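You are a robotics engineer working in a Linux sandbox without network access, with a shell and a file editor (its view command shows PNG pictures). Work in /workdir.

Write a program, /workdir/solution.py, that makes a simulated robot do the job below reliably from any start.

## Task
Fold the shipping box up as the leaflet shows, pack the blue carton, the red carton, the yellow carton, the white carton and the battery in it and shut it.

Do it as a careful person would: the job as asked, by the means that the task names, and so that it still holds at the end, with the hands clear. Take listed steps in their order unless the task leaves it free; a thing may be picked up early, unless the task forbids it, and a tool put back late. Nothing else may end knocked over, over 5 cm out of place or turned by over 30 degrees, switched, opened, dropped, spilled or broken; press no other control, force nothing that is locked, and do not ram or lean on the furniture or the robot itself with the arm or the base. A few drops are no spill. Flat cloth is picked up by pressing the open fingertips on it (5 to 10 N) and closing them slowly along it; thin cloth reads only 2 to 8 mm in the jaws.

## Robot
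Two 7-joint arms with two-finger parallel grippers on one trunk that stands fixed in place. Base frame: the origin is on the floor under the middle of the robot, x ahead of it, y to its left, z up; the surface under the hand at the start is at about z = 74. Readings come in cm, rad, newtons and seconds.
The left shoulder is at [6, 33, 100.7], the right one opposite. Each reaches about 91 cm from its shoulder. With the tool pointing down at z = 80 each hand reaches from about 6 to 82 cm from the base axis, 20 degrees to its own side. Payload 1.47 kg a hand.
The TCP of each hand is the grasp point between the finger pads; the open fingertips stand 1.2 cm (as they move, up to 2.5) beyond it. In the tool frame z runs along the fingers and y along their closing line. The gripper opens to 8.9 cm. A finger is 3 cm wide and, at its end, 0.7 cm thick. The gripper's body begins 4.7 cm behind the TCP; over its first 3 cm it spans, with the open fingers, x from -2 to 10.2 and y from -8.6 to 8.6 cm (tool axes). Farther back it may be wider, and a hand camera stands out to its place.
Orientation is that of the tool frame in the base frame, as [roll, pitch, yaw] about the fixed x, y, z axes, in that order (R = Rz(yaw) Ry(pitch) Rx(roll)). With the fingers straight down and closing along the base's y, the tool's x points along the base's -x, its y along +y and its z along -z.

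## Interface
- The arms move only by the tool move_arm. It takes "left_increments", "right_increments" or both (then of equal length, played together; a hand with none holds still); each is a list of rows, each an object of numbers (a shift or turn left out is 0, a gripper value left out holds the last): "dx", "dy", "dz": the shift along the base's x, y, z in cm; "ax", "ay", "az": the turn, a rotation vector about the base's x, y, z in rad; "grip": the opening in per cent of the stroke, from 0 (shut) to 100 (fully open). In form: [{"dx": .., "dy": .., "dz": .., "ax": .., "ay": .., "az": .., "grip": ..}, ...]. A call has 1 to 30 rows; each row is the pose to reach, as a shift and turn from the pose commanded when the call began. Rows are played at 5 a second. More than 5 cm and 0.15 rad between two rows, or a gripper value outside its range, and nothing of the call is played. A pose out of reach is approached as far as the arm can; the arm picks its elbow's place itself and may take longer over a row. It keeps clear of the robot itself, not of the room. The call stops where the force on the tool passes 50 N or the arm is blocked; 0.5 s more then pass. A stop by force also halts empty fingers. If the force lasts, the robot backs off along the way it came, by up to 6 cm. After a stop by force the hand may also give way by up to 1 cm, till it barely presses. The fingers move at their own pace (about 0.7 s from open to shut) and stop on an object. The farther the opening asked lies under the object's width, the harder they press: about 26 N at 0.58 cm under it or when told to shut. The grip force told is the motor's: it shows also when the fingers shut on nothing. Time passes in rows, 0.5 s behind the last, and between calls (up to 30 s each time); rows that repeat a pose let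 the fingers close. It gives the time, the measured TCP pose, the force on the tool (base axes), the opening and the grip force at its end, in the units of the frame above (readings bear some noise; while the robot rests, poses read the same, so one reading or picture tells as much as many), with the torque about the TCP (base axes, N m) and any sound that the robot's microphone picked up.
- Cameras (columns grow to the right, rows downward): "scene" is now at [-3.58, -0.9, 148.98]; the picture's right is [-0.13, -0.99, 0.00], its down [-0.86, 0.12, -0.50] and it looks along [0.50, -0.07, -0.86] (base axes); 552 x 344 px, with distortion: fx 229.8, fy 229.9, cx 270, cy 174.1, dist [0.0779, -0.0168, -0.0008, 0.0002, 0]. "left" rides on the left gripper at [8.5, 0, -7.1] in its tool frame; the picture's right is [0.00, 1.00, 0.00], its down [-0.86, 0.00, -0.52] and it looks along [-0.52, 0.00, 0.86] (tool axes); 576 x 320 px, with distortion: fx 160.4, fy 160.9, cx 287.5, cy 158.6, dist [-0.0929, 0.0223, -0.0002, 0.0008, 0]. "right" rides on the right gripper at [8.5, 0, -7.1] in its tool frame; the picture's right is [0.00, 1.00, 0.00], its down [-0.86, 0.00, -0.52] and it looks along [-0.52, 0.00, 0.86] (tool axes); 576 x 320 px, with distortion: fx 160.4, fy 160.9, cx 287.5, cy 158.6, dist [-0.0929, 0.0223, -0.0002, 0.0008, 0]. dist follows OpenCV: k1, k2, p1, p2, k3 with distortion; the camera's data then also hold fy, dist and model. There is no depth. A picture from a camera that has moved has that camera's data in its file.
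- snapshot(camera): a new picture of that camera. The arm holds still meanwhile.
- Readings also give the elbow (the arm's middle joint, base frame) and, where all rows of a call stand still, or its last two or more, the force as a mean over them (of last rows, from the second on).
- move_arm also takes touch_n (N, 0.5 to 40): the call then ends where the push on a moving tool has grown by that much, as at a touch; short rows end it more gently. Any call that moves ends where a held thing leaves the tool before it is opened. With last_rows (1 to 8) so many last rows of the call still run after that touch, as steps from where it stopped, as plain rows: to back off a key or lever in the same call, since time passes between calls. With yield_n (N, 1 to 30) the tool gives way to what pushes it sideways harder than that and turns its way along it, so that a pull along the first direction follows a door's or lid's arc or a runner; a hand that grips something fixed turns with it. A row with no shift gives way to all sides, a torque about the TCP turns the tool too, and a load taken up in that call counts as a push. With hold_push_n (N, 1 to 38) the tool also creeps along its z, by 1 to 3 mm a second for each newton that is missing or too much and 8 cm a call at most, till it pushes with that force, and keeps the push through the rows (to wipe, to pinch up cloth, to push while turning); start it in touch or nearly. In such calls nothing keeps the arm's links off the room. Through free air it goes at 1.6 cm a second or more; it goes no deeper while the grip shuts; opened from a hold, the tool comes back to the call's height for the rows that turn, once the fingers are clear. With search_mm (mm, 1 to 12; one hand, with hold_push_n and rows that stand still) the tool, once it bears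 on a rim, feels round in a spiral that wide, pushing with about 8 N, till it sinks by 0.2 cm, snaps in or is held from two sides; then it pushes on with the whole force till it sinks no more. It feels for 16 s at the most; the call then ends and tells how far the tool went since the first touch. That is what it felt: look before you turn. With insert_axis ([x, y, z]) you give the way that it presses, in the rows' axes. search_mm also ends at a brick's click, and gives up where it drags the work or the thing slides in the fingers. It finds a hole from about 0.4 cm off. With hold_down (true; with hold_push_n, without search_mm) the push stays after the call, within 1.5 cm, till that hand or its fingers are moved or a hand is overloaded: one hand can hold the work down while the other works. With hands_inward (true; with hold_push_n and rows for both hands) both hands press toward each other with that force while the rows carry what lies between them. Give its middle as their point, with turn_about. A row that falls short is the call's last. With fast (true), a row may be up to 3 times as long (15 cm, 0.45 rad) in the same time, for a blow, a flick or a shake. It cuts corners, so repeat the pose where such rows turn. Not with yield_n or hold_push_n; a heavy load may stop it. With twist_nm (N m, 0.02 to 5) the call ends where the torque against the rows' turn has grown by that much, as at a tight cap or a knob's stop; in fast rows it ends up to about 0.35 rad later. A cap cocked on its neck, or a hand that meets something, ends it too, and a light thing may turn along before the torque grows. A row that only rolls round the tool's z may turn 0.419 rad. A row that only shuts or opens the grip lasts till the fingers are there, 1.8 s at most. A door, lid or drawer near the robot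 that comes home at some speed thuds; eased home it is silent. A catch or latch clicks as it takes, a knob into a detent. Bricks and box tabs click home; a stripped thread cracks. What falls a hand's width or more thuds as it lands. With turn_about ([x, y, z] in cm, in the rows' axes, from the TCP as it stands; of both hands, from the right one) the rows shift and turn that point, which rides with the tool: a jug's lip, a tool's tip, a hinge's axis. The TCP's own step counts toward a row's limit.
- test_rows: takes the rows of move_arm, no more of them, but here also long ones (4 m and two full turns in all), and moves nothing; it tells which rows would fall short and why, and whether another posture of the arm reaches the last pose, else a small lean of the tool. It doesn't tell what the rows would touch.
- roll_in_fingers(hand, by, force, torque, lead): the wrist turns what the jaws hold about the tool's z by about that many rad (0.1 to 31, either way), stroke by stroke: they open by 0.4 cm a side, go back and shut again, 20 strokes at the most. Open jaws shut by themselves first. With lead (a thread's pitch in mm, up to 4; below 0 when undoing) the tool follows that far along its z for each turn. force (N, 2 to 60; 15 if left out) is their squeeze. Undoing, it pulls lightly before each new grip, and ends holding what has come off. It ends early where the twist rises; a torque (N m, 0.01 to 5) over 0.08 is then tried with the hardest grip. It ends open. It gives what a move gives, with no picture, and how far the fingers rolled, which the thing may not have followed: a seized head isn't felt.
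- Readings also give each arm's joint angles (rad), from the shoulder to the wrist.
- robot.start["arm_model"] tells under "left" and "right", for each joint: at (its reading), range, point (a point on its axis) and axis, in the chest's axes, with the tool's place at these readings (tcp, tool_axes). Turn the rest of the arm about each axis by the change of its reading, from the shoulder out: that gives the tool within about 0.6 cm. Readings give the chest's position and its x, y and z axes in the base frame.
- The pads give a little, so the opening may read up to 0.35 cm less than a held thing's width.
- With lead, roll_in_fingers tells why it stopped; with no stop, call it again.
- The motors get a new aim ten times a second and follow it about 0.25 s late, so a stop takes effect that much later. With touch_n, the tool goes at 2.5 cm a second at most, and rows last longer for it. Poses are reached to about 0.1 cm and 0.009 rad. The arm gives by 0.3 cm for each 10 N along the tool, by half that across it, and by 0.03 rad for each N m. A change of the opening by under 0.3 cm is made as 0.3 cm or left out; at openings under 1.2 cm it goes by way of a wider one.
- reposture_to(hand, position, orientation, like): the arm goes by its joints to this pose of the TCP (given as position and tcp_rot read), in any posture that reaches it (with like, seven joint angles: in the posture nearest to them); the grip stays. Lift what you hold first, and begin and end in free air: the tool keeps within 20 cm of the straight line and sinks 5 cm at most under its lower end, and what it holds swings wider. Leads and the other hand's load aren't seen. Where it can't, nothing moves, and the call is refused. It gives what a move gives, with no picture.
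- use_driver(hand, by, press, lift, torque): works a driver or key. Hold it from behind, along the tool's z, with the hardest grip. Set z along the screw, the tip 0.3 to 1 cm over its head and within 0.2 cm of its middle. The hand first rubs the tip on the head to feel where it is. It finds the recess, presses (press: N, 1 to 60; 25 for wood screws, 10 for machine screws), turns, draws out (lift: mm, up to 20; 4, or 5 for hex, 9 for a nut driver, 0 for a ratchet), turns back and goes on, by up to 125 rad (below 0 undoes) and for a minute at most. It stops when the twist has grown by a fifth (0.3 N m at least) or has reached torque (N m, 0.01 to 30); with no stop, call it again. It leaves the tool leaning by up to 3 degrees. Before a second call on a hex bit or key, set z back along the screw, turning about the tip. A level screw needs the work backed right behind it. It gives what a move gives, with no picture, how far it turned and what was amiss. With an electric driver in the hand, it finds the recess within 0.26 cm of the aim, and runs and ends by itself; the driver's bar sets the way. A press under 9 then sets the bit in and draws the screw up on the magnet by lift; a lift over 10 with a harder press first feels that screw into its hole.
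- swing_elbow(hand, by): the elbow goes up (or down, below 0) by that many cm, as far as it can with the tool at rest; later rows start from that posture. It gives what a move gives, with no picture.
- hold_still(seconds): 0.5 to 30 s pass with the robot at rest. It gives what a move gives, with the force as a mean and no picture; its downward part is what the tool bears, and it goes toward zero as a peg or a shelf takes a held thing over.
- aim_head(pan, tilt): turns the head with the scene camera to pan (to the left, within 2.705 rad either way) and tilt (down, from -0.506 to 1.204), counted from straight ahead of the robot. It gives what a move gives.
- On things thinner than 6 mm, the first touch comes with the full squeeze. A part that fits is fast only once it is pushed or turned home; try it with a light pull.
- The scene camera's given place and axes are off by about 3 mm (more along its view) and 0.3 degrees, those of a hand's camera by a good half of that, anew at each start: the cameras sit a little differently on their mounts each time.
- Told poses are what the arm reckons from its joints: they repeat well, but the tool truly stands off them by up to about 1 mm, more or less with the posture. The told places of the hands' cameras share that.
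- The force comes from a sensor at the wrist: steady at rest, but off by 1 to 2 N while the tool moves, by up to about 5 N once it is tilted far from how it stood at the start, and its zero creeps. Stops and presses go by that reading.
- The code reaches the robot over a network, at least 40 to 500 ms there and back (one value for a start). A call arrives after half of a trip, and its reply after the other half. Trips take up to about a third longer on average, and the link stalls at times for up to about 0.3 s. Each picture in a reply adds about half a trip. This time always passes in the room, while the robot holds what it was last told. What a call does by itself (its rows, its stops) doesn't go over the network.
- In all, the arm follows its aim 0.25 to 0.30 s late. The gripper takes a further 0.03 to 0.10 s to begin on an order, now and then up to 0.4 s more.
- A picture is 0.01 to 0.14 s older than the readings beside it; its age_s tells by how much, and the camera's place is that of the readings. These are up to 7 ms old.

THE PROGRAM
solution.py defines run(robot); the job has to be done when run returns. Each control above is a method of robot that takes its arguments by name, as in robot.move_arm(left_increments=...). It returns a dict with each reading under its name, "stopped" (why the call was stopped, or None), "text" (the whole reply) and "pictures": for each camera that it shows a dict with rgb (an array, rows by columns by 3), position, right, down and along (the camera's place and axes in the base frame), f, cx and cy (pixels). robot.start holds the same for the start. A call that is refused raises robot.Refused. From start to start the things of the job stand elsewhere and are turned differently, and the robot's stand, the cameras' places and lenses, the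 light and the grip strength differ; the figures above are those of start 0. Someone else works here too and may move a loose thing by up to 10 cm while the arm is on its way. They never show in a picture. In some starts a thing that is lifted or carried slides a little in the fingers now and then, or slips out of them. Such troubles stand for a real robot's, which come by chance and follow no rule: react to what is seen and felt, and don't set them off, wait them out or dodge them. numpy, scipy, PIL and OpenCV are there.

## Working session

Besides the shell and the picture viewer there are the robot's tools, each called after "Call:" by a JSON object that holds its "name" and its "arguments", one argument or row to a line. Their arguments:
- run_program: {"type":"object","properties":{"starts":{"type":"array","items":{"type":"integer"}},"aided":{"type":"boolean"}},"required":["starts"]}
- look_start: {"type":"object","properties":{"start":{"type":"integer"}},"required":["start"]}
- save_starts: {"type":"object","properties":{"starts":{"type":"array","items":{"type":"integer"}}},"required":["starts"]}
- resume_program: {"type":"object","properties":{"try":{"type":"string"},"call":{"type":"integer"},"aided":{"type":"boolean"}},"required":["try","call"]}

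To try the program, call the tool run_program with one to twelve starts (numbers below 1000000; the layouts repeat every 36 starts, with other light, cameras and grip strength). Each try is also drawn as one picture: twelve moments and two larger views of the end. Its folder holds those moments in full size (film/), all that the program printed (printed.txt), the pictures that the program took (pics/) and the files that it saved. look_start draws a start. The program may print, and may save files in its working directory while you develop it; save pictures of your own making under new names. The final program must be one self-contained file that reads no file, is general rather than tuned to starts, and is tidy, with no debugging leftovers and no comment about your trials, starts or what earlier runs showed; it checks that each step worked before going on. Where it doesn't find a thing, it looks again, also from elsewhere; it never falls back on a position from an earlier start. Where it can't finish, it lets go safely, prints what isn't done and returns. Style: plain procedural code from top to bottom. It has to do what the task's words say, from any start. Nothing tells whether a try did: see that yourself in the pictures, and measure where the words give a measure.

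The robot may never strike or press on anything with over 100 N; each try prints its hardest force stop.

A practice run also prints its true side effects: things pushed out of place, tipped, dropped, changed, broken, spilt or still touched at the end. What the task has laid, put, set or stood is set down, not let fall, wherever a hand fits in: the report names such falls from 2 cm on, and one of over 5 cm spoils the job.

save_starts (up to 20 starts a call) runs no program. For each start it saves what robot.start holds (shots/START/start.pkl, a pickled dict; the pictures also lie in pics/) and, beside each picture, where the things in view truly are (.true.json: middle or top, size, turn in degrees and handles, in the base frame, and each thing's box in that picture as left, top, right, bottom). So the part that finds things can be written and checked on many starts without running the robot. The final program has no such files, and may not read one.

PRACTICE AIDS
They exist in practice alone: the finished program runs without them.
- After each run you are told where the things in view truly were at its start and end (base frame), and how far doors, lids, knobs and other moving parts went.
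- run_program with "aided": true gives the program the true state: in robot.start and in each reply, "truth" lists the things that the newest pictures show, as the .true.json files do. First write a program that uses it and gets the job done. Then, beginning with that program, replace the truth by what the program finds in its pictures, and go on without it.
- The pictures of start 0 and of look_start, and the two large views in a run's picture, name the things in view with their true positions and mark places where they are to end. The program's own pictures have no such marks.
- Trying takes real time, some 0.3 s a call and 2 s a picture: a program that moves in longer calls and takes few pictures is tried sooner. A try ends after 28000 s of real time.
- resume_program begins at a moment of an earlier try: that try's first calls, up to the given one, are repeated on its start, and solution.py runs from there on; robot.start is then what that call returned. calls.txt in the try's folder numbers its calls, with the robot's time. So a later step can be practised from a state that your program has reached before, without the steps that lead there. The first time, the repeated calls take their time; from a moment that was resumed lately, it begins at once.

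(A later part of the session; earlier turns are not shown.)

```bash
cd /workdir && sed -n 1,420p src/c_steps.py
```

```text
# ---------------------------------------------------------------- holding and moving the box

def brace(s, push=np.zeros(3)):
    """Brings the hand that bears on the box's floor to 28 N down and to the given level push on the card."""
    play({s: shifted(S.aim[s], (force(s) + push - 28 * Z) / 16)}, step=0.4)


def hold_floor(s):
    """Pins the box to the table with the shut fingers, leaning away from the other hand."""
    rotation = lean(90 * s, 25)
    play({s: [tip((1.5, 1.8 * s, z), rotation) for z in (10, 7)]})
    play({s: tip((1.5, 1.8 * s, -0.3), rotation)}, touch=8)
    if tip_place(s)[2] > 0.9:
        raise Snag("something lies under the holding hand")
    brace(s)


def hold_side(s):
    """Grips a side wall and holds it upright."""
    upright, inward = lean(), lean(-90 * s, 1.5)
    play({s: [tip((2.5, 9.7 * s, z), upright, 4) for z in (10, 6, 2, 1)]
          + [tip((2.5, 9.15 * s, z), inward, gap) for z, gap in ((0.9, 0.8), (0.9, 0), (0.9, 0), (0.55, 0))]})
    if not 0.1 < reading(s, "finger_gap") < 0.7:
        raise Snag("the side wall is not between the fingers")


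def hold_front(s, depth=1.9):
    """Grips the finished front wall, leaning away from the other hand."""
    rotation = lean(90 * s, 25, -90 * s)
    grip = np.array([-6.8, 4.5 * s, depth])
    play({s: [tip(grip - back * rotation[:, 2], rotation, 2.6) for back in (9, 6.5 - depth)]})
    if play({s: tip(grip, rotation, 2.6)}, touch=6):
        raise Snag("the fingers missed the front wall")
    play({s: [tip(grip, rotation, gap) for gap in (1.4, 0, 0)]})
    if not 0.6 < reading(s, "finger_gap") < 1.4:
        raise Snag("the front wall is not between the fingers")


def take_hold(s, hold):
    """Sees to it that hand s holds the box in the given way and that the other hand has looked where the box is."""
    for _ in range(3):
        if S.holder == (s, hold):
            return
        let_go()
        before = S.box[:2]
        S.holder = s, hold
        hold(s)
        look_at_box()
        if np.hypot(*np.subtract(S.box[:2], before)) > 1.5:
            let_go()
    raise Snag("the box does not stay put")


def let_go():
    """Takes the holding hand off the box."""
    if S.holder:
        s, hold = S.holder
        S.holder = None
        position, rotation, _ = S.aim[s]
        gap = 0 if hold is hold_floor else 2.6
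        play({s: [(position, rotation, gap)] * 2 + [(position - 7 * rotation[:, 2], rotation, gap)]})
        park(s)


def box_path(*places):
    """The holding hand's poses that take the box through these places (x, y, yaw, tilt)."""
    position, rotation, gap = S.aim[S.holder[0]]
    origin, axes = frame(*S.box)
    frames = [frame(*place) for place in places]
    return [(o + a @ axes.T @ (position - origin), a @ axes.T @ rotation, gap) for o, a in frames]


def move_box(x, y, yaw, tilt=0.0):
    goal = np.array([x, y, yaw, tilt])
    count = int(np.abs((goal - S.box) / [1.2, 1.2, 4, 4]).max()) + 1
    play({S.holder[0]: box_path(*np.linspace(S.box, goal, count + 1)[1:])})
    packed = {name: (to_box((*item[:2], TABLE)), item[2] - S.box[2]) for name, item in S.items.items() if in_box(name)}
    S.box = tuple(goal)
    for name, (point, skew) in packed.items():
        S.items[name] = (*to_base(point)[:2], yaw + skew, S.items[name][3])


def in_box(name):
    return name in S.items and ground(*S.items[name][:2]) > 0


def item_outline(name):
    """Points round the foot of an item, in the base frame."""
    x, y, yaw, size = S.items[name]
    return np.array([[x, y, TABLE] + level(yaw) * i * size[0] / 2 + level(yaw + 90) * j * size[1] / 2
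                     for i in (-1, -0.5, 0, 0.5, 1) for j in (-1, 1)])


def loose_outlines():
    loose = [item_outline(name) for name in S.items if not in_box(name)]
    return np.vstack(loose) if loose else np.full((1, 3), 1e3)


def open_spots(shifts):
    """The places, among these shifts, that the box can be slid to and turned at without touching anything."""
    here, things = np.array(S.box[:2]), loose_outlines()[:, :2]
    room = min(13.2, np.linalg.norm(things - here, axis=1).min())
    spots = [here]
    for shift in shifts:
        way = here + np.linspace(0, 1, 8)[:, None] * shift
        in_lane = abs((way[-1] - S.blank[:2]) @ level(S.blank[2] + 90)[:2]) < 10
        if in_lane and way[-1, 0] > S.table_front + 10 and np.linalg.norm(way[:, None] - things, axis=2).min() >= room:
            spots.append(way[-1])
    return spots


def spots_around():
    return open_spots([np.array([i, j]) for i in range(-12, 13) for j in range(-12, 13) if np.hypot(i, j) <= 12])


def awkwardness(spot):
    """How far a place of the box lies from where both hands work best."""
    return np.hypot(1.5 * (spot[0] - 43), spot[1])


def handy_spot():
    return min(spots_around(), key=awkwardness)


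def near_place():
    """A place nearer the robot that the box gets to by sliding along its own length, its flat lid on free table."""
    spots = open_spots([-level(S.box[2])[:2] * way for way in np.arange(2, 10.1, 0.5)])
    return *min(spots, key=lambda spot: abs(spot[0] - 45)), S.box[2]


def draw_near(place):
    take_hold(RIGHT, hold_front)
    move_box(*place)


# ---------------------------------------------------------------- folding

def lift_side(s):
    """Raises the edge of a side that lies flat: one pad pushes on the edge and takes it up by friction."""
    def at(radius, z, angle=0):
        point = (0, s * (9.15 + radius * cosd(angle)), z + radius * sind(angle))
        return tip(point, lean(90 * s, 6 + angle / 3), 6, s * V)

    brace(-s, 4 * s * V)
    # The finger comes down over the card and goes out over the edge, so that it cannot land on a thing beside it.
    play({s: [at(3.3, z) for z in (9, 3, 1.5)] + [at(3.8, 0.9)]})
    unloaded = force(s)[2]
    play({s: [at(6.5, 0.9)] + [at(5.5, z) for z in (0.7, 0.2, -0.15, -0.35)]}, step=1)
    table = -0.35 + np.clip((force(s)[2] - unloaded) / 28, 0, 0.6)
    play({s: [at(4.85, table - 0.3)] + [at(4.1, table - press) for press in (0.35, 0.25, 0.15, 0.1, 0.1)]}, step=1)
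    radius = 4.1 - np.clip((12 - s * force(s)[1]) / 12, -0.5, 0.6)
    play({s: [at(radius, table - 0.1)] * 2 + [at(radius, table - 0.1, angle) for angle in np.r_[1:15:2, 16:53:4]]})
    lifted = s * force(s)[1] > 1.5
    play({s: shifted(S.aim[s], 2.5 * s * V + 0.5 * Z)}, step=1)
    if not lifted:
        raise Snag("the edge slid off the finger")


def fold_side(s):
    """Stands a side wall up.  It is bent far over and held there, since the crease springs back."""
    take_hold(-s, hold_floor)
    if S.fold[f"{HAND[s]} side"] < 14:
        lift_side(s)
    rotation = lean(90 * s, 33)

    def at(angle):
        height = max(0.6, 0.15 + 3.8 * sind(angle) - 0.5 * cosd(angle))
        return tip((0, s * (9.15 + 3.8 * cosd(angle) + 0.5 * sind(angle)), height), rotation)

    play({s: [tip((0, 16.8 * s, 4.5), rotation), tip((0, 15 * s, 1.7), rotation), tip((0, 14.3 * s, 0.7), rotation)]
          + [at(angle) for angle in np.linspace(15, 144, 14)]}, step=2.5)
    wait(6)
    play({s: [at(angle) for angle in (130, 115, 100, 90, 80, 70)] + [tip((0, 14 * s, 9), rotation)]}, step=2.5)
    S.fold[f"{HAND[s]} side"] = 80


def fold_ear(s, end):
    """Swings an ear (end -1: front, +1: back) into the box and pinches it toward its side wall to set the crease."""
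    take_hold(-s, hold_floor if end < 0 else hold_front)
    inner = -s * V
    wall = 9.2 + 2.5 * cosd(min(90, S.fold[f"{HAND[s]} side"]))

    def at(angle, z=2.6, aside=0):
        u = 8.32 + 4.2 * cosd(angle) + 0.15 * sind(angle)
        v = wall - 4.2 * sind(angle) + 0.15 * cosd(angle) + (0.9 if angle < 90 else 0) + aside
        return tip((end * u, s * v, z), lean(180, max(0, 12 * end * cosd(min(angle, 90)))), 6.5, inner)

    def pinch(gap, z=2.6):
        return tip((end * 1.6, s * (9.3 - gap), z), lean(), gap, inner)

    play({s: [at(0, 9, 1.6), at(0, 6, 1.6)]})
    if play({s: at(0, aside=1.6)}, touch=6):
        raise Snag("a finger came down on something")
    play({s: [at(angle) for angle in np.linspace(0, 115, 12)] + [pinch(4.5), pinch(3), pinch(1.7)]}, step=2.5)
    wait(3)
    play({s: [pinch(4), pinch(4, 9)]}, step=2.5)
    S.fold[f"{HAND[s]} {'front' if end < 0 else 'back'} ear"] = 96


def top_hinge(wall, top=0):
    """The crease between the wall's top and the inner wall, with the front wall and its top at these angles."""
    return np.array([-7.15, 0, 0.15]) + 4.82 * slope(180 - wall) + 0.69 * slope(180 - wall - top)


def at_front(s, point, tilt, gap=0.0, finger=None):
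    """Jaws across the front wall, the wrist tilted toward the robot by that much and a little off the other hand."""
    rotation = turn(V, -tilt) @ lean(90 * s, 12, 90 * s)
    return tip(point + 1.2 * s * V + 0.3 * slope(90 + tilt), rotation, gap, finger)


def lift_front(s):
    """Raises the front wall by its free edge.  If it lies flat, the box is tipped back so that a pad gets under that."""
    take_hold(-s, hold_side)
    place, start = S.box[:3], S.fold["front wall"] + (S.fold["wall top"] + S.fold["inner wall"]) / 2

    def at(angle, radius=10.1):
        tilt, edge = min(18, 90 - angle) - S.box[3], np.array([-7.15, 0, 0.15]) + radius * slope(180 - angle)
        return at_front(s, edge - 2.2 * slope(90 + tilt), tilt, 8.5, -U)

    if start < 25:
        move_box(*place, -10)
        play({s: [shifted(at(start - 8, 13), 8 * Z), at(start - 8, 13)]})
        play({s: [at(angle) for angle in np.linspace(start - 8, 25, 9)]}, step=1)
        tilts, lifting = np.linspace(-10, 0, 6)[1:], []
        lowering = box_path(*[(*place, tilt) for tilt in tilts])
        for tilt, angle in zip(tilts, np.linspace(30, 50, 5)):
            S.box = *place, tilt
            lifting.append(at(angle))
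        play({s: lifting, -s: lowering})
    else:
        start = min(start, 60) - 10
        play({s: [shifted(at(start, 13), 8 * Z), at(start, 13)] + [at(angle) for angle in np.linspace(start, 50, 6)]})
    play({s: [at(angle) for angle in (56, 62, 68, 74)] + [at(80, 9.8), at(86, 9.6)]})
    crease_inner_wall(s)


def crease_inner_wall(s):
    """Grips the raised inner wall and takes the front wall down again under it, which sets the crease between them."""
    def at(wall, bend, gap=0, up=0):
        point = top_hinge(wall) + (1.7 + up) * slope(180 - wall - bend)
        return at_front(s, point, 90 - wall - bend, gap, -U if gap > 3 else None)

    play({s: [at(86, 0, gap) for gap in (8.5, 3.1, 0.8, 0, 0)]})
    if not 0.1 < reading(s, "finger_gap") < 0.7:
        raise Snag("the inner wall is not between the fingers")
    play({s: [at(*angles) for angles in np.linspace((86, 0), (30, 62), 9)]})
    wait(1)
    play({s: [at(*angles) for angles in np.linspace((30, 62), (42, 28), 5)] + [at(42, 28, 3), at(42, 28, 3, 6)]})
    S.fold.update({"front wall": 40, "wall top": 1, "inner wall": 25})


def fold_front(s):
    """Pushes the front wall upright, rolls its inner half over the ears and presses the tabs into the floor."""
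    take_hold(-s, hold_side)
    start = min(S.fold["front wall"], 88), min(S.fold["wall top"] + S.fold["inner wall"], 80)

    def on_inner_wall(wall, bend, tilt, off=0.0):
        """Where the tip of the inner finger's pad is when that finger bears on the inner wall."""
        angle = wall + bend - 90
        return (top_hinge(wall, np.interp(bend, [45, 95, 130, 165], [10, 50, 50, 20])) + 3.2 * slope(90 - angle)
                + (0.15 + off + max(0, 0.7 * cosd(angle + tilt))) * slope(180 - angle))

    def push(wall, bend, off=0.0):
        tilt = np.interp(bend, [50, 80], [18, 4])
        return at_front(s, on_inner_wall(wall, bend, tilt, off), tilt)

    def roll(bend):
        """The inner finger takes the inner wall round, and the outer one comes down behind the front wall."""
        tilt = np.interp(bend, [125, 160], [4, 17])
        point = on_inner_wall(np.interp(bend, [80, 100, 140, 165], [89, 87, 87, 89]), bend, tilt)
        behind = np.interp(bend, [105, 120, 145, 165], [-9, -7.9, -7.8, -7.5])
        return at_front(s, point, tilt, (point[0] - behind) / cosd(tilt), U)

    def pinch(tilt, gap=0.0):
        return with_gap(at_front(s, np.array([-7.3, 0, 1.9]), tilt, 0.96 + max(0, tilt) / 30, -U), gap)

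    # An open finger folds when it is pushed from behind, so the fingers stay shut until they press straight down.
    way = np.r_[np.linspace(start, (89, max(45, start[1])), 9), np.linspace((89, max(45, start[1])), (89, 80), 6)[1:]]
    play({s: [shifted(push(*start, 2), 6 * Z), push(*start, 2)] + [push(*angles) for angles in way]})
    play({s: [roll(80)] * 2})
    for bends in (range(85, 126, 5), range(130, 166, 5)):
        play({s: [roll(bend) for bend in bends]})
        if np.linalg.norm(force(s)) > 25:
            raise Snag("the inner wall jams")
    # Righting the shut fingers takes the inner wall down along the ears, which turns the wall's top over.
    play({s: [pinch(tilt) for tilt in (17, 17, 17, 14, 11, 8, 5, 2, 0, 0)]})
    if reading(s, "finger_gap") > 1.1:
        play({s: [pinch(tilt) for tilt in (-3, -6, -9, -9, -5, 0, 0)]})
    if not 0.7 < reading(s, "finger_gap") < 1.25:
        raise Snag("the inner wall is not down against the front wall")
    seat_tabs(s)


def seat_tabs(s):
    """While hand s pinches the doubled front wall, the other presses on its top until both tabs click home."""
    other, pinch = -s, S.aim[s]
    rotation = lean(90 * other, 35)
    opened = with_gap(S.aim[other], 3.1)
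    S.holder = None
    play({other: [opened, shifted(opened, 8 * Z), tip((-3, 8.5 * other, 10), rotation)]
          + [tip((-6.6, 6.5 * other, z), rotation) for z in (8, 6.5, 5.8, 5.3, 4.9, 4.6)]})
    for z in (4.2, 3.9, 3.65, 3.4):
        play({other: tip((-6.6, 6.5 * other, z), rotation)}, step=0.2)
        if S.clicks >= 2 or np.linalg.norm(force(other)) > 40:
            break
    play({s: shifted(pinch, -0.8 * Z)}, step=0.2)
    play({s: [with_gap(shifted(pinch, -0.5 * Z), 1.3)] * 2 + [with_gap(pinch, 3.1), with_gap(shifted(pinch, 8 * Z), 3.1)]})
    play({other: [tip((-6.6, 6.5 * other, z), rotation) for z in (4.8, 5.6, 9)]})
    park(other)
    if S.clicks >= 2:
        S.fold.update(dict.fromkeys(FRONT, 90))


def lid_hinge(wall):
    """The crease between the back wall, at this angle, and the lid."""
    return np.array([7.15, 0, 0.15]) + 4.8 * slope(wall)


def raise_back(s):
    """Tips the box so that a finger gets under the lid, sets it down again and pushes the back wall upright."""
    take_hold(-s, hold_front)
    move_box(*S.box[:3], 20)
    move_box(*handy_spot(), -20 * -s, 20)
    flat = (*S.box[:3], 0.0)
    lowering = box_path(*[(*flat[:3], tilt) for tilt in (15, 10, 5, 0)])
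    S.box = flat

    def at(angle):
        tilt = np.interp(angle, [36, 60], [50, 72])
        height = 0.15 + 11.3 * sind(angle) - (2.3 * cosd(tilt) + 1.1) / sind(tilt)
        return tip((8.75 + 11.3 * cosd(angle), 10.5 * s, height), lean(90 * s, tilt))

    play({s: [tip((17.5, 20 * s, 11), lean(90 * s, 50)), tip((17.5, 16 * s, 4.5), lean(90 * s, 50)), at(34)]}, step=3)
    play({s: [at(angle) for angle in (34, 36, 40, 45)], -s: lowering})
    play({s: [at(angle) for angle in np.linspace(50, 97, 9)]})
    wait(4)
    play({s: [at(angle) for angle in np.linspace(90, 50, 5)] + [tip((16, 19 * s, 10), lean(90 * s, 65))]})
    S.fold["back wall"] = 42


def in_plane(out, along, skew, flip):
    """Tool rotation that lies in a panel's plane and comes in from its edge `out`, skewed toward `along`."""
    z = -(cosd(skew) * out + sind(skew) * along)
    x = flip * (sind(skew) * out - cosd(skew) * along)
    return np.array([x, np.cross(z, x), z]).T


def crease(s, at, first, last, rest):
    """Grips a panel of the lid by its faces, bends it from the first angle to the last and eases it back to rest."""
    play({s: [at(first, 7, 10), at(first, 7), at(first, 0.8), at(first), at(first)]})
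    if not 0.1 < reading(s, "finger_gap") < 1.2:
        play({s: [at(first, 7), at(first, 7, 10)]})
        raise Snag("the card is not between the fingers")
    play({s: [at(angle) for angle in np.linspace(first, last, int((last - first) / 7.5) + 2)[1:]]})
    wait(2)
    play({s: [at(angle) for angle in np.linspace(last, rest, 5)[1:]] + [at(rest, 3), at(rest, 3, 8)]})


def fold_flap(s):
    take_hold(-s, hold_front)
    face_lid(s)
    lid = S.fold["back wall"] + S.fold["lid"]
    hinge = lid_hinge(S.fold["back wall"]) + 13.3 * slope(lid) + 5.2 * s * V

    def at(angle, gap=0, back=0):
        rotation = in_plane(s * V, slope(lid + angle), 30, 1)
        return tip(hinge + 2.1 * slope(lid + angle) - back * rotation[:, 2], rotation, gap)

    crease(s, at, max(15, S.fold["lid flap"]), 112, 62)
    S.fold["lid flap"] = 63


def fold_wing(s):
    take_hold(-s, hold_front)
    face_lid(s)
    lid = S.fold["back wall"] + S.fold["lid"]
    hinge = lid_hinge(S.fold["back wall"]) + 8.6 * slope(lid) + 8.76 * s * V

    def at(angle, gap=0, back=0):
        out = s * V * cosd(angle) + slope(lid + 90) * sind(angle)
        rotation = in_plane(out, slope(lid), 20, -1)
        return tip(hinge + 1.3 * out - back * rotation[:, 2], rotation, gap)

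    crease(s, at, max(20, S.fold[f"{HAND[s]} lid wing"]), 104, 58)
    S.fold[f"{HAND[s]} lid wing"] = 58


def face_lid(s):
    """Turns the box so that the lid comes within easy reach of hand s."""
    if abs(S.box[2] - 20 * s) > 8:
        move_box(*handy_spot(), 20 * s)
        look_at_box()


# ---------------------------------------------------------------- packing

def hand_points(pose):
    """Points on the outside of the fingers, the gripper, its camera and the wrist, in the base frame."""
    position, rotation, gap = pose
    finger = ((0, 0), (0, 0.7), (2, 0), (2, 1.2), (3.5, 1.3), (5, 2.8), (6, 3.7), (7.5, 4.2), (9, 4.2))
    points = [(x, side * (gap / 2 + out), -back) for back, out in finger for x in (-1.45, 0, 1.45) for side in (-1, 1)]
    points += [(x, y, -7.2) for x in (-3, 0, 3) for y in (-4, -2, 0, 2, 4)]
    points += [(x, y, z) for x, z in ((5, -8), (7.3, -7.5), (9.3, -8.5), (11.2, -10), (10, -13)) for y in (-3, 0, 3)]
    points += [(5 * cosd(a), 5 * sind(a), -back) for a in range(0, 360, 45) for back in (13, 18, 24, 30)]
    return position + fingertip(rotation, gap) + np.array(points) @ rotation.T


def grip_pose(point, camera, tilt, gap, back=0.0):
    """Fingers round a thing that stands at a point (base frame), leaning away from the camera's bearing."""
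    rotation = lean(camera + 180, tilt, camera)
    fingers = point + Z * (0.5 + 1.1 * sind(tilt)) - back * rotation[:, 2]
    return fingers - fingertip(rotation, gap), rotation, gap


def unwound(s, point, camera):
    """The camera's bearing counted so that it stays within the wrist's range, and how far it turns the wrist."""
    outward = bearing(point - shoulder(s))
    return outward + wrap(camera - outward), abs(wrap(camera - outward))
```

```bash
cd /workdir && sed -n 420,804p src/c_steps.py
```

```text
def choose_grip(s, name, heights):
    """The easiest grip on an item that the arm reaches without touching anything else."""
    x, y, yaw, size = S.items[name]
    point, options = np.array([x, y, TABLE + ground(x, y)]), []
    for skew in (0, -15, 15, -30, 30) + ((-75, 75, 90) if size[0] < 6.5 else ()):
        lengthwise = abs(skew) > 45
        width = size[0] if lengthwise else size[1]
        off = abs(wrap(skew, 90))
        span = width * cosd(off) + size[1] * sind(off) if lengthwise else width / cosd(off) + 2.9 * sind(off) / cosd(off)
        for slack in (2.0, 1.0):
            gap = min(span + slack, STROKE - 0.1)
            for flip in (0, 180):
                camera, winding = unwound(s, point, yaw + skew + flip)
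                for tilt in (0, 14, 28, 42) if winding < 135 else ():
                    pose = grip_pose(point, camera, tilt, gap)
                    direct = not lengthwise and tilt < 30
                    cost = (off / 15 + tilt / 14 + winding / 120 + (2 - slack) + 5 * (not direct)
                            + 5 * max(0, overreach(s, pose)) + 4 * collisions(heights, hand_points(pose)))
                    options.append((cost, SimpleNamespace(point=point, camera=camera, tilt=tilt, gap=gap, width=width,
                                                          direct=direct)))
    return min(options, key=lambda option: option[0])[1]


def swing(start, end, tilt, gap, back=0.0):
    """Way points from one (point, camera bearing) to another, turning the wrist the way the bearings say."""
    count = int(abs(end[1] - start[1]) / 45) + 1
    return [grip_pose(start[0] + (end[0] - start[0]) * k, start[1] + (end[1] - start[1]) * k, tilt, gap, back)
            for k in np.arange(1, count + 1) / count]


def camera_bearing(s):
    return unwound(s, S.aim[s][0], bearing(S.aim[s][1][:, 0]))[0]


def pick(s, name, grip):
    """Closes the fingers on an item, after a last look from just above it."""
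    point = np.array([*S.items[name][:2], grip.point[2]])
    start = S.aim[s][0] * [1, 1, 0] + Z * (TABLE + 16), camera_bearing(s)
    above = point + 15 * Z - level(grip.camera) * 6 * sind(grip.tilt)
    play({s: swing(start, (above, grip.camera), grip.tilt, grip.gap)
          + [grip_pose(point, grip.camera, grip.tilt, grip.gap, 6)]})
    x, y, yaw, _ = S.items[name]
    look_at_item(s, name)
    if np.hypot(S.items[name][0] - x, S.items[name][1] - y) > 1.2 or abs(wrap(S.items[name][2] - yaw, 180)) > 12:
        raise Snag(f"the {name} has moved")
    grip.point = np.array([*S.items[name][:2], point[2]])
    grip.camera += wrap(S.items[name][2] - yaw, 180)
    play({s: [grip_pose(grip.point, grip.camera, grip.tilt, grip.gap, back) for back in (5, 3)]})
    if play({s: grip_pose(grip.point, grip.camera, grip.tilt, grip.gap)}, touch=5):
        # The item may lie on another one: it is then gripped at the height that the fingers have got to.
        grip.point[2] = TABLE + tip_place(s)[2] - 0.2
    near = grip_pose(grip.point, grip.camera, grip.tilt, grip.width + 0.3)
    play({s: [near, with_gap(near, 0), with_gap(near, 0)]}, step=0.1)
    if not ITEMS[name][0][2] - 0.5 < reading(s, "finger_gap") < grip.width + 0.5:
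        play({s: [with_gap(near, grip.gap)] * 2})
        raise Snag(f"the {name} is not between the fingers")
    grip.width = reading(s, "finger_gap")


def carry(s, grip, goal, camera):
    """Takes the gripped item round the lid and over the walls to a point, and sets it down there."""
    start, end = to_box(grip.point), to_box(goal)
    side = np.sign(start[1]) if abs(start[1]) > 6 else s
    corners = []
    if start[0] > 4 and abs(start[1]) < 21 and np.abs(start[:2]).max() > 10:
        corners.append((start[0], 21 * side, 0))
    if start[0] > 4 and np.abs(start[:2]).max() > 10 and abs(end[1]) < 10:
        corners.append((2, 21 * side, 0))
    way = [grip.point] + [to_base(corner) for corner in corners]
    if not corners:
        way.append((grip.point + goal) / 2)
    clear = 7.2 * Z
    poses = [grip_pose(grip.point + Z, grip.camera, grip.tilt, grip.width)]
    poses += [grip_pose(point + clear, grip.camera, grip.tilt, grip.width) for point in way]
    poses += swing((way[-1] + clear, grip.camera), (goal + clear, camera), grip.tilt, grip.width)
    poses = [with_gap(pose, 0) for pose in poses]
    play({s: poses}, carrying=True)
    if not lower(s, grip, goal, camera):
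        play({s: poses[:0:-1]}, carrying=True)
        lower(s, grip, grip.point, grip.camera)
        release(s)
        raise Snag("the item does not go down at its place")
    release(s)


def lower(s, grip, goal, camera):
    """Lowers the gripped item until it touches.  Returns whether it has got down to the ground."""
    if abs(reading(s, "finger_gap") - grip.width) > 0.6:
        raise Snag("the item has slipped from the fingers")
    for height, step in ((3, 1.5), (-0.05, 0.4)):
        if play({s: with_gap(grip_pose(goal + height * Z, camera, grip.tilt, grip.width), 0)}, step, 3, carrying=True):
            break
    return tip_place(s)[2] < goal[2] - TABLE + 1.9 + 1.1 * sind(grip.tilt)


def release(s):
    position, rotation, gap = with_gap(S.aim[s], reading(s, "finger_gap") + 0.7)
    play({s: [(position - back * rotation[:, 2], rotation, gap) for back in (0, 0, 2, 8)]})


def free_spot(s, name, grip, heights):
    """A bare place on the table, well within reach, where an item can be set down to be gripped anew."""
    spots = [grip.point + (i, j, 0) for i in range(-20, 21, 2) for j in range(-20, 21, 2)]

    def cost(point):
        upright = grip_pose(point, 0, 0, 0)
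        beside = abs(to_box(point)[1]) < 17 or to_box(point)[1] * s < 0
        return (np.linalg.norm(point - grip.point) / 10 + max(0, overreach(s, upright) + 2) + 10 * beside
                + 10 * (point[0] < S.table_front + 6) + max(0, 9 - elbow_room(heights, point)))

    return min(spots, key=cost) * [1, 1, 0] + TABLE * Z


def in_place(name):
    """Whether an item lies in the box where it leaves room for the others."""
    if not stowed(name):
        return False
    _, place, direction = ITEMS[name]
    x, y, yaw, _ = S.items[name]
    off = np.abs(to_box((x, y, TABLE))[:2] - place) / ((1.2, 0.7) if direction == 0 else (0.7, 1.2))
    return off.max() < 1 and abs(wrap(yaw - S.box[2] - direction, 180)) < 12


def stowed(name):
    """Whether an item lies in the box and out of the way of the lid's wings and flap."""
    if not in_box(name):
        return False
    u, v, _ = to_box(item_outline(name)).T
    return u.min() > -5.7 and u.max() < 7.3 and np.abs(v).max() < 8.4


def clearance(place, points):
    """How far points on the table lie from the box and from under its open lid."""
    origin, axes = frame(*place)
    u, v, _ = ((points - origin) @ axes).T
    return np.hypot(np.maximum(np.abs(u - 7.3) - 14.7, 0), np.maximum(np.abs(v) - np.where(u > 8, 11, 9.4), 0)).min()


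def packing_place():
    """Where both hands reach into the box and it leaves room round the items that are still to be packed."""
    things = loose_outlines()

    def cost(place):
        far = max(overreach(s, grip_pose(frame(*place)[0] + 5 * level(place[2]), 0, 0, 0)) for s in HAND)
        return awkwardness(place) / 10 + abs(place[2]) / 15 + max(0, 7 - clearance(place, things)) + 3 * max(0, far)

    return min(((*spot, yaw) for spot in spots_around() for yaw in range(-40, 41, 5)), key=cost)


def hold_packed(s):
    hold_front(s, 3.2)


def lies_at(place):
    return np.hypot(place[0] - S.box[0], place[1] - S.box[1]) < 2 and abs(place[2] - S.box[2]) < 6


def slide_box(place):
    take_hold(RIGHT, hold_packed if any(map(in_box, ITEMS)) else hold_front)
    move_box(*place)
    let_go()


def pack_next():
    """One go at bringing the next item to its place.  An item that has given trouble lets the others go first."""
    name = min((name for name in ITEMS if not in_place(name)), key=lambda name: S.goes[name] // 3)
    S.goes[name] += 1
    find_items()
    if name not in S.items:
        raise Snag(f"the {name} is nowhere to be seen")
    if not in_box(name) and clearance(S.box, item_outline(name)) < 3 and not lies_at(packing_place()):
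        slide_box(packing_place())
        look_at_box()
    point = np.array([*S.items[name][:2], TABLE])
    v = to_box(point)[1]
    s = int(np.sign(v)) if abs(v) > 10 else LEFT if point[1] > S.box[1] else RIGHT
    if in_box(name):
        s = RIGHT if ITEMS[name][1][1] < 0 or name == "yellow carton" else LEFT
    watch(s, point)
    look_at_item(s, name)
    if in_place(name):
        return
    heights = height_map(name)
    grip = choose_grip(s, name, heights)
    pick(s, name, grip)
    if grip.direct:
        _, place, direction = ITEMS[name]
        goal = to_base((*place, 0.3))
        camera = unwound(s, goal, S.box[2] - s * direction)[0]
    else:
        goal = free_spot(s, name, grip, heights)
        camera = unwound(s, goal, S.box[2] - 90 * s if grip.tilt < 30 else grip.camera)[0]
    del S.items[name]
    carry(s, grip, goal, camera)
    S.items[name] = (goal[0], goal[1], camera + (90 if grip.width > 4 else 0), ITEMS[name][0])
    look_at_item(s, name)


# ---------------------------------------------------------------- shutting

def cradle(s, wall, lid, out, ahead, gap, back=0.0, shift=(0, 0, 0)):
    """Half-open fingers straddling the crease between lid and wing: one behind the lid, one outside the wing."""
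    wrist = np.array([0, sind(35) * s, cosd(35)])
    y = np.array([-0.6, 0.66 * s, -0.46])
    y -= wrist * (y @ wrist)
    y /= np.linalg.norm(y)
    x = np.cross(y, wrist) * np.sign(np.cross(y, wrist)[0])
    rotation = np.array([x, np.cross(x, wrist), -wrist]).T
    wing = lid_hinge(wall) + 9.5 * slope(wall + lid) + ahead * slope(wall + lid + 90) + (8.76 + out) * s * V + shift
    return tip(wing + 1.45 * x - gap / 2 * y + back * wrist, rotation, gap)


def shut_wings():
    """Both hands raise the lid, squeeze its wings in and lower them between the side walls."""
    def both(path, step=4.0):
        play({s: path(s) for s in HAND}, step)

    def sag(lid):
        return np.interp(lid, [15, 55], [0, -0.4]), 0, np.interp(lid, [0, 8, 25, 50], [0, -0.25, -0.25, 0])

    start = S.fold["back wall"] + S.fold["lid"] - 9
    both(lambda s: [cradle(s, start, 0, 1.7, 0, 3, back) for back in (9, 0)])
    both(lambda s: [cradle(s, wall, 0, 1.7, 1.65 * (wall - start) / (90 - start), 3)
                    for wall in np.linspace(start, 90, 7)[1:]], 2)
    both(lambda s: [cradle(s, 90, 2, *squeeze) for squeeze in
                    ((1.0, 1.75, 3.2), (0.5, 2.1, 3.8), (-0.1, 2.4, 4.2), (-0.4, 2.4, 4.2))])
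    for angles in ((8, 14, 20), (26, 32, 38), (44, 50, 56, 62)):
        both(lambda s: [cradle(s, 90, lid, -0.4, 2.4, 4.2, shift=sag(lid)) for lid in angles])
        if max(np.linalg.norm(force(s)) for s in HAND) > 12:
            both(lambda s: [cradle(s, 90, lid, 1.0, 2.4, 4.2) for lid in (angles[0], angles[0] / 2, 0)])
            raise Snag("a wing stands on a wall")
    both(lambda s: [cradle(s, 90, 62, 1.0, 2.4, 4.2, back, sag(62)) for back in (0, 10)])
    S.fold.update({"back wall": 90, "lid": 57, "left lid wing": 90, "right lid wing": 90})


def tuck_flap(s):
    """Bends the flap in behind the front wall and presses the lid home, while the other hand backs the box."""
    other, camera, v = -s, -90 * s, 2.5 * s
    backing, start = lean(90 * other, 25), S.fold["back wall"] + S.fold["lid"] - 90

    def on_flap(lid, flap, radius, up=0):
        point = lid_hinge(90) + 13.3 * slope(90 + lid) + radius * slope(90 + lid + flap) + 0.15 * slope(lid + flap)
        return tip(point + v * V + up * Z, lean(180, 30, camera), 3.4, -U)

    play({other: [tip(point, backing) for point in ((11, 12 * other, 14), (11, 4 * other, 7), (10.5, 2 * other, 3),
                                                    (8.5, 2 * other, 3))],
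          s: [on_flap(start, 45, 3, 8)] + [on_flap(start, 45, 3, 5)] * 3})
    play({s: [on_flap(start, *bend) for bend in ((45, 3), (65, 3), (80, 2.8), (95, 2.6), (105, 2.5), (112, 2.5))]
          + [on_flap(lid, 112, 2.4) for lid in np.linspace(start, 75, 6)[1:]]})
    u = tip_place(s, U)[0]

    def on_lid(z, tilt=0, gap=5.6):
        return tip((u, v, z), lean(180, tilt, camera), gap, U)

    play({s: [on_lid(7.1, 24, 3.8), on_lid(6.7, 15, 4.4), on_lid(6.2, 8, 5.2), on_lid(5.6)]})
    for z in (5.2, 4.9, 4.75):
        play({s: on_lid(z)}, step=0.2)
        if force(s)[2] > 6:
            break
    wait(2)
    play({s: on_lid(10), other: tip((11, 2 * other, 3), backing)})
    play({other: tip((11, 6 * other, 11), backing)})
    S.fold.update({"lid": 90, "lid flap": 90})


# ---------------------------------------------------------------- the job

def attempt(what, action, done, *creases, goes=3):
    """Does a step until a look at the box, and at the creases that the step bends, shows that it has worked."""
    for _ in range(goes):
        if done():
            return
        stage(what)
        try:
            action()
            park(*free_hands())
            look_at_box(*creases)
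        except (Snag, S.robot.Refused) as snag:
            print(f"{what}: {snag}")
            recover(creases)
    if not done():
        raise Stuck(what)


def recover(creases):
    """Gets both hands clear and takes a fresh look, from farther out if the first one fails."""
    for aside in (0, 6):
        try:
            back_off()
            park(LEFT, RIGHT)
            play({s: shifted(park_pose(s), aside * (s * V + Z)) for s in HAND})
            look_at_box(*creases)
            return
        except (Snag, S.robot.Refused) as snag:
            print(f"looking again: {snag}")


def back_off():
    """Opens the fingers and draws the hands back along their own axes, the holding hand last."""
    last, S.holder = S.holder[0] if S.holder else RIGHT, None
    for s in (-last, last):
        for _ in range(3):
            position, rotation, _ = S.aim[s]
            gap = reading(s, "finger_gap")
            gap = min(STROKE, gap + 2) if gap > 0.1 else 0
            way = np.clip(TABLE + 18 - position[2], 0, 9)
            try:
                play({s: [(position, rotation, gap)] * 2 + [(position - way * rotation[:, 2], rotation, gap)]}, step=2)
                break
            except Snag:
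                continue
    S.box = *S.box[:3], 0.0


def folded(panel, angle):
    return lambda: S.fold[panel] > angle


def strain_at_front(s):
    """How hard it is for hand s to work the front wall, camera outward, while the other hand holds its side."""
    winding = unwound(s, to_base((0, 0, 0)), S.box[2] + 90 * s)[1]
    return winding + 20 * max(0, overreach(-s, tip((2.5, -9.15 * s, 1), lean())) + 2)


def fold(panel, action, angle):
    attempt(f"folding the {panel}", action, folded(panel, angle), [panel])


def fold_box():
    first, front = min(HAND, key=strain_at_front), FRONT[:3]
    for s in (first, -first):
        fold(f"{HAND[s]} side", lambda: fold_side(s), 66)
    for s in (-first, first):
        fold(f"{HAND[s]} front ear", lambda: fold_ear(s, -1), 72)
    attempt("raising the front wall", lambda: lift_front(first), folded("inner wall", 12), front)
    attempt("locking the front wall", lambda: fold_front(first), folded("wall top", 70), front, goes=4)
    place = near_place()
    attempt("drawing the box near", lambda: draw_near(place), lambda: lies_at(place))
    for s in (LEFT, RIGHT):
        fold(f"{HAND[s]} back ear", lambda: fold_ear(s, 1), 72)
    fold("back wall", lambda: raise_back(RIGHT), 30)
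    fold("lid flap", lambda: fold_flap(RIGHT), 45)
    for s in (RIGHT, LEFT):
        fold(f"{HAND[s]} lid wing", lambda: fold_wing(s), 42)


def pack_box():
    place = packing_place()
    attempt("placing the box for packing", lambda: slide_box(place), lambda: lies_at(place) and not S.holder)
    attempt("packing the items", pack_next, lambda: all(map(stowed, ITEMS)), goes=18)


def shut_box():
    place = (*handy_spot(), 0)
    attempt("squaring the box", lambda: slide_box(place),
            lambda: abs(S.box[2]) < 8 and awkwardness(S.box) < awkwardness(place) + 3)
    lid, wings = ["back wall", "lid"], [[f"{side} lid wing"] for side in HAND.values()]
    attempt("lowering the wings into the box", shut_wings, folded("lid", 40), lid, *wings)
    attempt("tucking in the flap", lambda: tuck_flap(LEFT), lambda: S.fold["lid"] > 82 and S.fold["lid flap"] > 70,
            ["lid", "lid flap"])


def begin(robot):
    S.robot, S.reply = robot, robot.start
    S.aim = {s: (*measured(s), min(STROKE, reading(s, "finger_gap"))) for s in HAND}
    S.holder, S.clicks, S.items, S.goes = None, 0, {}, dict.fromkeys(ITEMS, 0)
    S.box, S.fold, S.blank = (MAP_X.mean(), MAP_Y.mean(), 0.0, 0.0), dict.fromkeys(PANELS, 0.0), None
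    S.mount, S.mat_colour = dict.fromkeys(("scene", *HAND.values())), {}
    S.table_front, S.mat_edge, S.free = -np.inf, -np.inf, np.zeros((len(LEVELS), *MAP_X.shape), bool)


def run(robot):
    begin(robot)
    try:
        attempt("finding the blank", survey, lambda: S.blank is not None)
        find_items()
        fold_box()
        pack_box()
        shut_box()
        print("Done: the box is folded, packed and shut.")
    except (Stuck, Snag, robot.Refused) as trouble:
        print(f"Not finished: gave up at {trouble}.")
        recover([])
```

```bash
cd /workdir && cat src/x_dev.py; cat src/y_resume.py src/z_try.py; cat tools/v4.py tools/t.sh; cat tools/ds.py
```

```text
# ---------------------------------------------------------------- development only: truth and logging
import pickle, sys, traceback, time
np.set_printoptions(precision=1, suppress=True, linewidth=200)
D = SimpleNamespace(n=0, tag="", lo=None, hi=None, shots=[], box=None, fold={}, items={}, stop_at=STOP_AT)
TRACE, LOG, _print = open("trace.txt", "w"), open("log.txt", "w"), print


def print(*a):
    _print(*a, file=LOG, flush=True)
    _print("#", *a, file=TRACE, flush=True)
    if str(a[0]).startswith(("Not", "Done")):
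        _print(*a)


class Logged:
    def __init__(self, robot):
        self.r, self.start, self.Refused, self.calls = robot, robot.start, robot.Refused, 0

    def __getattr__(self, name):
        def call(**kw):
            self.calls += 1
            try:
                r = getattr(self.r, name)(**kw)
            except self.Refused as e:
                print("   REFUSED", name, e)
                raise
            if name == "snapshot":
                D.shots.append((r["pictures"], r.get("truth", []), {k: v for k, v in S.reply.items() if k not in ("pictures", "truth")}))
                return r
            who = sys._getframe(2)
            for l in r["text"].split("\n"):
                if not l.startswith(("t:", "stops so", "left_", "right_", "chest", "head", "truth")) and "joints allow" not in l and "as was asked" not in l:
                    print("   NOTE c%d %s: %s" % (self.calls, who.f_code.co_name, l.split("; the commanded")[0][:200]))
            q = np.array([r[h + "_joint angles"] for h in ("left", "right")])
            D.lo, D.hi = (q, q) if D.lo is None else (np.minimum(D.lo, q), np.maximum(D.hi, q))
            S.reply = r
            TRACE.write("c%d t%.0f %s/%s " % (self.calls, r["t"], who.f_code.co_name, who.f_lineno) + " | ".join(
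                "%s g%.2f F%s q%s" % (tip_place(s), reading(s, "finger_gap"), force(s), np.array(reading(s, "joint angles"))) for s in HAND) + "\n")
            TRACE.flush()
            return r
        return call


def take_truth():
    T = []
    for _, truth, _ in D.shots:
        T += truth.get("things", truth) if isinstance(truth, dict) else truth
    D.fold, D.box, D.items = {}, None, []
    for t in T:
        if "now" in t and t["name"].startswith("shipping box"):
            D.fold[t["name"][13:]] = t["now"]
        elif t["name"] == "shipping box":
            D.box = (t["centre"][0], t["centre"][1], wrap(t["yaw"] + 90), 0.0)
        elif t["name"] in ("carton", "battery"):
            D.items.append((*t["centre"], t["yaw"], max(t["size"])))
    return T


def state():
    return pickle.dumps({k: v for k, v in vars(S).items() if k not in ("robot", "reply", "free", "holder")} | dict(holder=S.holder and (S.holder[0], S.holder[1].__name__)))


def item_error(name):
    near = [t for t in D.items if t[4] == ITEMS[name][0][0]]
    if name not in S.items:
        return "%s:?" % name[:3]
    if not near:
        return ""
    t = min(near, key=lambda t: np.hypot(t[0] - S.items[name][0], t[1] - S.items[name][1]))
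    return "%s:%.1f/%.0f" % (name[:3], np.hypot(t[0] - S.items[name][0], t[1] - S.items[name][1]), wrap(S.items[name][2] - t[3], 180))


def traced(name):
    real = globals()[name]

    def call(*a):
        D.shots, before, failed = [], state(), True
        try:
            real(*a)
            failed = False
        finally:
            T = take_truth()
            D.n += 1
            pickle.dump(dict(kind=name, args=a, tag=D.tag, shots=D.shots, before=before, after=state(), call=S.robot.calls, failed=failed), open("look%03d.pkl" % D.n, "wb"))
            short = lambda k: "".join(w[0] for w in k.split()) if "flap" not in k else "flap"
            if name == "look_at_item":
                print("   L%d" % D.n, a[1], *([to_box((*S.items[a[1]][:2], 74))[:2], "%.0f" % wrap(S.items[a[1]][2] - S.box[2], 180)] if a[1] in S.items else []), item_error(a[1]))
            else:
                errors = [e for e in map(item_error, ITEMS) if e and (e[-1] == "?" or float(e[4:7].strip("/")) > 0.6)]
                print("   L%d box %.1f %.1f %.0f" % (D.n, *S.box[:3]), "err %.2f %.2f %.1f" % tuple(np.subtract(S.box, D.box)[:3]) if D.box else "",
                      *["%s=%.0f%s" % (short(k), v, "(%.0f)" % D.fold[k] if abs(D.fold.get(k, v) - v) > 3 and k not in ("wall top", "inner wall") or abs(D.fold.get(k, v) - v) > 15 else "") for k, v in S.fold.items()
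                        if abs(v) > 3 and v not in (90, 96) or abs(D.fold.get(k, v) - v) > 15], *errors)
    globals()[name] = call


for _name in ("survey", "look_at_box", "look_at_item"):
    traced(_name)


def stage(what):
    if D.lo is not None and np.abs([D.lo, D.hi]).max() > 2.95:
        print("      q", " ".join("%s%d:%.1f..%.1f" % ("lr"[i], j + 1, D.lo[i, j], D.hi[i, j]) for i in (0, 1) for j in range(7) if D.hi[i, j] > 2.95 or D.lo[i, j] < -2.95))
    D.tag, D.lo = what, None
    print("== %s  (call %d, t=%.0f)" % (what, S.robot.calls, S.reply["t"]))
    pickle.dump((state(), np.packbits(S.free)), open("state%03d.pkl" % S.robot.calls, "wb"))
    if D.stop_at and D.stop_at in what:
        raise KeyError("test over")


_run = run


def run(robot):
    try:
        _run(Logged(robot))
    except Exception:
        print(traceback.format_exc())
        print("Not finished: CRASH", repr(sys.exc_info()[1]))
    print("   cpu %.0f" % time.process_time())


def peek(tag="", s=None):
    take_truth(sum((things_of(S.robot.snapshot(camera=c)) for c in ["scene"] + ([HAND[s]] if s else [])), []))
    f = D.fold
    _print("%s fw%.0f wt%.0f iw%.0f s%.0f/%.0f e%.0f/%.0f d%s" % (tag, *[f[k] for k in ("front wall", "wall top", "inner wall", "left side", "right side", "left front ear", "right front ear")],
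           np.r_[to_box((*D.box[:2], 74))[:2], D.box[2] - S.box[2]]), *([tip_place(s), "g%.2f" % reading(s, "finger_gap"), force(s)] if s else []))


def begin(robot, holder=None, gaps={}):
    S.robot, S.reply = Logged(robot), robot.start
    S.holder, S.clicks, S.packed, S.items = holder, 0, [], {}
    D.fold, D.items = {k: 0.0 for k in PANELS}, {}
    take_truth(sum((things_of(robot.snapshot(camera=c)) for c in ("scene", "left", "right")), []))
    if not hasattr(D, "origin"):
        D.origin = np.array([45.0, 30.0])
    S.box, S.fold, S.items = D.box, dict(D.fold), dict(D.items)
    S.blank, S.table_front = np.array(S.box), D.origin[0] - 13.3
    S.reply = robot.hold_still(seconds=0.5)
    S.aim = {s: (None, None, gaps.get(s, 0.0)) for s in HAND}
    for s in HAND:
        resync(s)


def run(robot):
    import traceback
    try:
        trial(robot)
    except Exception:
        _print(traceback.format_exc()[-600:])


def middles(*names):
    T = sum((things_of(S.robot.snapshot(camera=c)) for c in ("scene", "left", "right")), [])
    take_truth(T)
    flat = frame(*S.box[:3])
    out = {}
    for t in T:
        if t["name"][13:] in names or t["name"] in names:
            out[t["name"][13:]] = (np.array(t["centre"]) - flat[0]) @ flat[1]
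    _print(S.box[3], out, "bw%.0f fw%.0f" % (D.fold["back wall"], D.fold["front wall"]), force(S.holder[0]))


def trial(robot):
    s = RIGHT
    begin(robot, (LEFT, hold_side))
    lift_front(s)
    park(s)
    look_at_box()
    peek("rest", s)
    real = globals()["play"]
    def spy(paths, *a, **k):
        r = real(paths, *a, **k)
        if s in paths: peek("", s)
        return r
    globals()["play"] = spy
    fold_front(s)
    _print(S.clicks)
import sys,time; sys.path.insert(0,'/workdir/tools')
from ds import *
np.set_printoptions(precision=1,suppress=True,linewidth=200)
m=build(); S=m.S
def groups(tag):
    for k in m.PANELS:
        if k in tag and ('side' in k or 'ear' in k): return [(k,)]
    if 'front wall' in tag: return [('front wall','wall top','inner wall')]
    if 'back wall' in tag: return [('back wall',)]
    if "lid's flap" in tag: return [('lid flap',)]
    if 'lowering' in tag: return [('back wall','lid'),('left lid wing',),('right lid wing',)]
    if ' wing' in tag: return [(tag.split()[-2]+' lid wing',)]
    if 'tucking' in tag: return [('lid',),('lid flap',)]
    return []
real=m.shares; Q=[]
def spy(v,thing,*a):
    r=real(v,thing,*a)
    if thing=='card': Q.append((v.weight,*r))
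    return r
m.shares=spy
for d in sys.argv[1:]:
    st=int(d.split('_start')[1]); E=[]; IE=[]; QQ=[]
    for f in sorted(glob.glob('/workdir/runs/'+d+'/look*.pkl'))[1:]:
        L=pickle.load(open(f,'rb'))
        if L['tag']=='survey':
            setup(m,L,st); S.items={}; S.free=np.zeros((len(m.LEVELS),*m.MAP_X.shape),bool)
        setup(m,L); S.robot=types.SimpleNamespace(snapshot=lambda camera:L); S.holder=L['holder']
        if L['kind']=='item':
            n=L['name']; T=L['items'][n]; S.items[n]=(T[0]+.4,T[1]-.3,T[2]+5,T[3]); ok=m.track_item(m.look(*L['pictures']),n)
            if not ok: print(d,f[-7:-4],n,'not seen',n in S.items)
            else: e=np.subtract(S.items[n][:3],T[:3]); IE.append((np.hypot(*e[:2]),abs(m.wrap(e[2],180))))

            continue
        S.box=tuple(np.array(L['believed'])+np.r_[np.random.randn(3)*[.2,.2,.5],0]); S.fold=dict(L.get('believed_fold') or L['fold']); G=groups(L['tag']); Q.clear()
        try: m.look_at_box(*G)
        except m.Snag: print(d,f[-7:-4],L['tag'],'SNAG',np.array(Q[:3]).round(3).tolist()); continue
        q=np.array(Q[-(2 if S.holder else 3):]); q=np.average(q[:,1:],0,q[:,0]); QQ.append((q[0],q[1]/q[0],q[2]))
        e=np.subtract(S.box,L['box'])[:3]; E.append(e)
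        bad={k:(round(S.fold[k]),round(L['fold'][k])) for k in S.fold if abs(S.fold[k]-L['fold'][k])>(4 if k in('back wall','lid') else 15)}
        if bad or np.hypot(*e[:2])>.6 or abs(e[2])>1.5: print(d,f[-7:-4],L['tag'],e,bad)
        for n,T in L['items'].items():
            if S.fold["lid"]<30 and (n not in S.items or np.hypot(S.items[n][0]-T[0],S.items[n][1]-T[1])>1): print(' ',f[-7:-4],n,'lost' if n not in S.items else 'off',end='')
    E=np.array(E); QQ=np.array(QQ); print('\n==',d,'mean',E.mean(0).round(2).tolist(),'sd',E.std(0).round(2).tolist(),'Q',QQ[:,0].min().round(2),QQ[:,1:].max(0).round(3).tolist(),'items',np.max(IE,0).round(2).tolist() if IE else '',flush=True)
#!/bin/bash
# t.sh run start pattern n : trace from the first line that matches
grep -A$4 -m1 "$3" runs/$1_start$2/trace.txt | sed -E 's/ q\[[^]]*\]//g; s/ t[0-9]+ / /; s/\[ +/[/g; s/ +/ /g; s/\. /.0 /g' | cut -c1-${5:-140}
import pickle,glob,types,sys,numpy as np,cv2
sys.path.insert(0,'/workdir/tools')
def build(files=('a_motion.py','b_model.py','v_vision.py','c_steps.py')):
    import os
    src=''.join(open('/workdir/src/'+f).read() for f in files if os.path.exists('/workdir/src/'+f))
    m=types.ModuleType('m'); exec(compile(src,'prog','exec'),m.__dict__); open('/tmp/prog.py','w').write(src); return m
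def look(run,start,n): return pickle.load(open('/workdir/runs/%03d_start%d/look%03d.pkl'%(run,start,n),'rb'))
def tile(ims,cols):
    h=max(i.shape[0] for i in ims); w=max(i.shape[1] for i in ims); rows=-(-len(ims)//cols)
    M=np.zeros((rows*h,cols*w,3),np.uint8)
    for k,i in enumerate(ims): M[k//cols*h:k//cols*h+i.shape[0],k%cols*w:k%cols*w+i.shape[1]]=i
    return M
def save(M,name='a'): cv2.imwrite('/workdir/view/%s.png'%name,M[...,::-1])
from kin import ARM
from scipy.spatial.transform import Rotation
def setup(m,L,start=None):
    """puts the program's state as it was at that look"""
    S=m.S; S.reply={}
    for s,h in m.HAND.items():
        p,R,g,q=L['hands'][s]; S.reply.update({h+'_position':p,h+'_tcp_rot':Rotation.from_matrix(R).as_euler('xyz'),h+'_finger_gap':g,h+'_elbow':ARM[h].fk(np.array(q))[2][3]})
    S.box,S.fold=L['box'],dict(L['fold'])
    if start is not None:
        import fake2
        o=fake2.origin(start); S.table_front,S.mat_edge,S.mat_colour=o[0]-13.3,o[1]-69,{}; S.mount={c:np.zeros(6) for c in ("scene","left","right")}
COL={'table':(0,110,0),'card':(200,160,100),'blue carton':(0,0,255),'red carton':(255,0,0),'yellow carton':(255,255,0),'white carton':(255,255,255),'battery':(255,0,255)}
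def paint(m,v,solids=None,cut=None):
    cut=cut or (slice(0,m.MAP_X.shape[0]),slice(0,m.MAP_X.shape[1]))
    im=np.zeros(v.seen.shape+(3,),np.uint8); im[v.seen]=70
    for k,c in COL.items(): im[v.masks[k]]=c
    im=im[cut].copy()
    if solids is not None:
        s=m.silhouette(v,solids,cut)>0.5; e=s&~cv2.erode(s.astype(np.uint8),np.ones((3,3))).astype(bool); im[e]=(0,255,255)
    return np.ascontiguousarray(im.transpose(1,0,2)[::-1,::-1])
```

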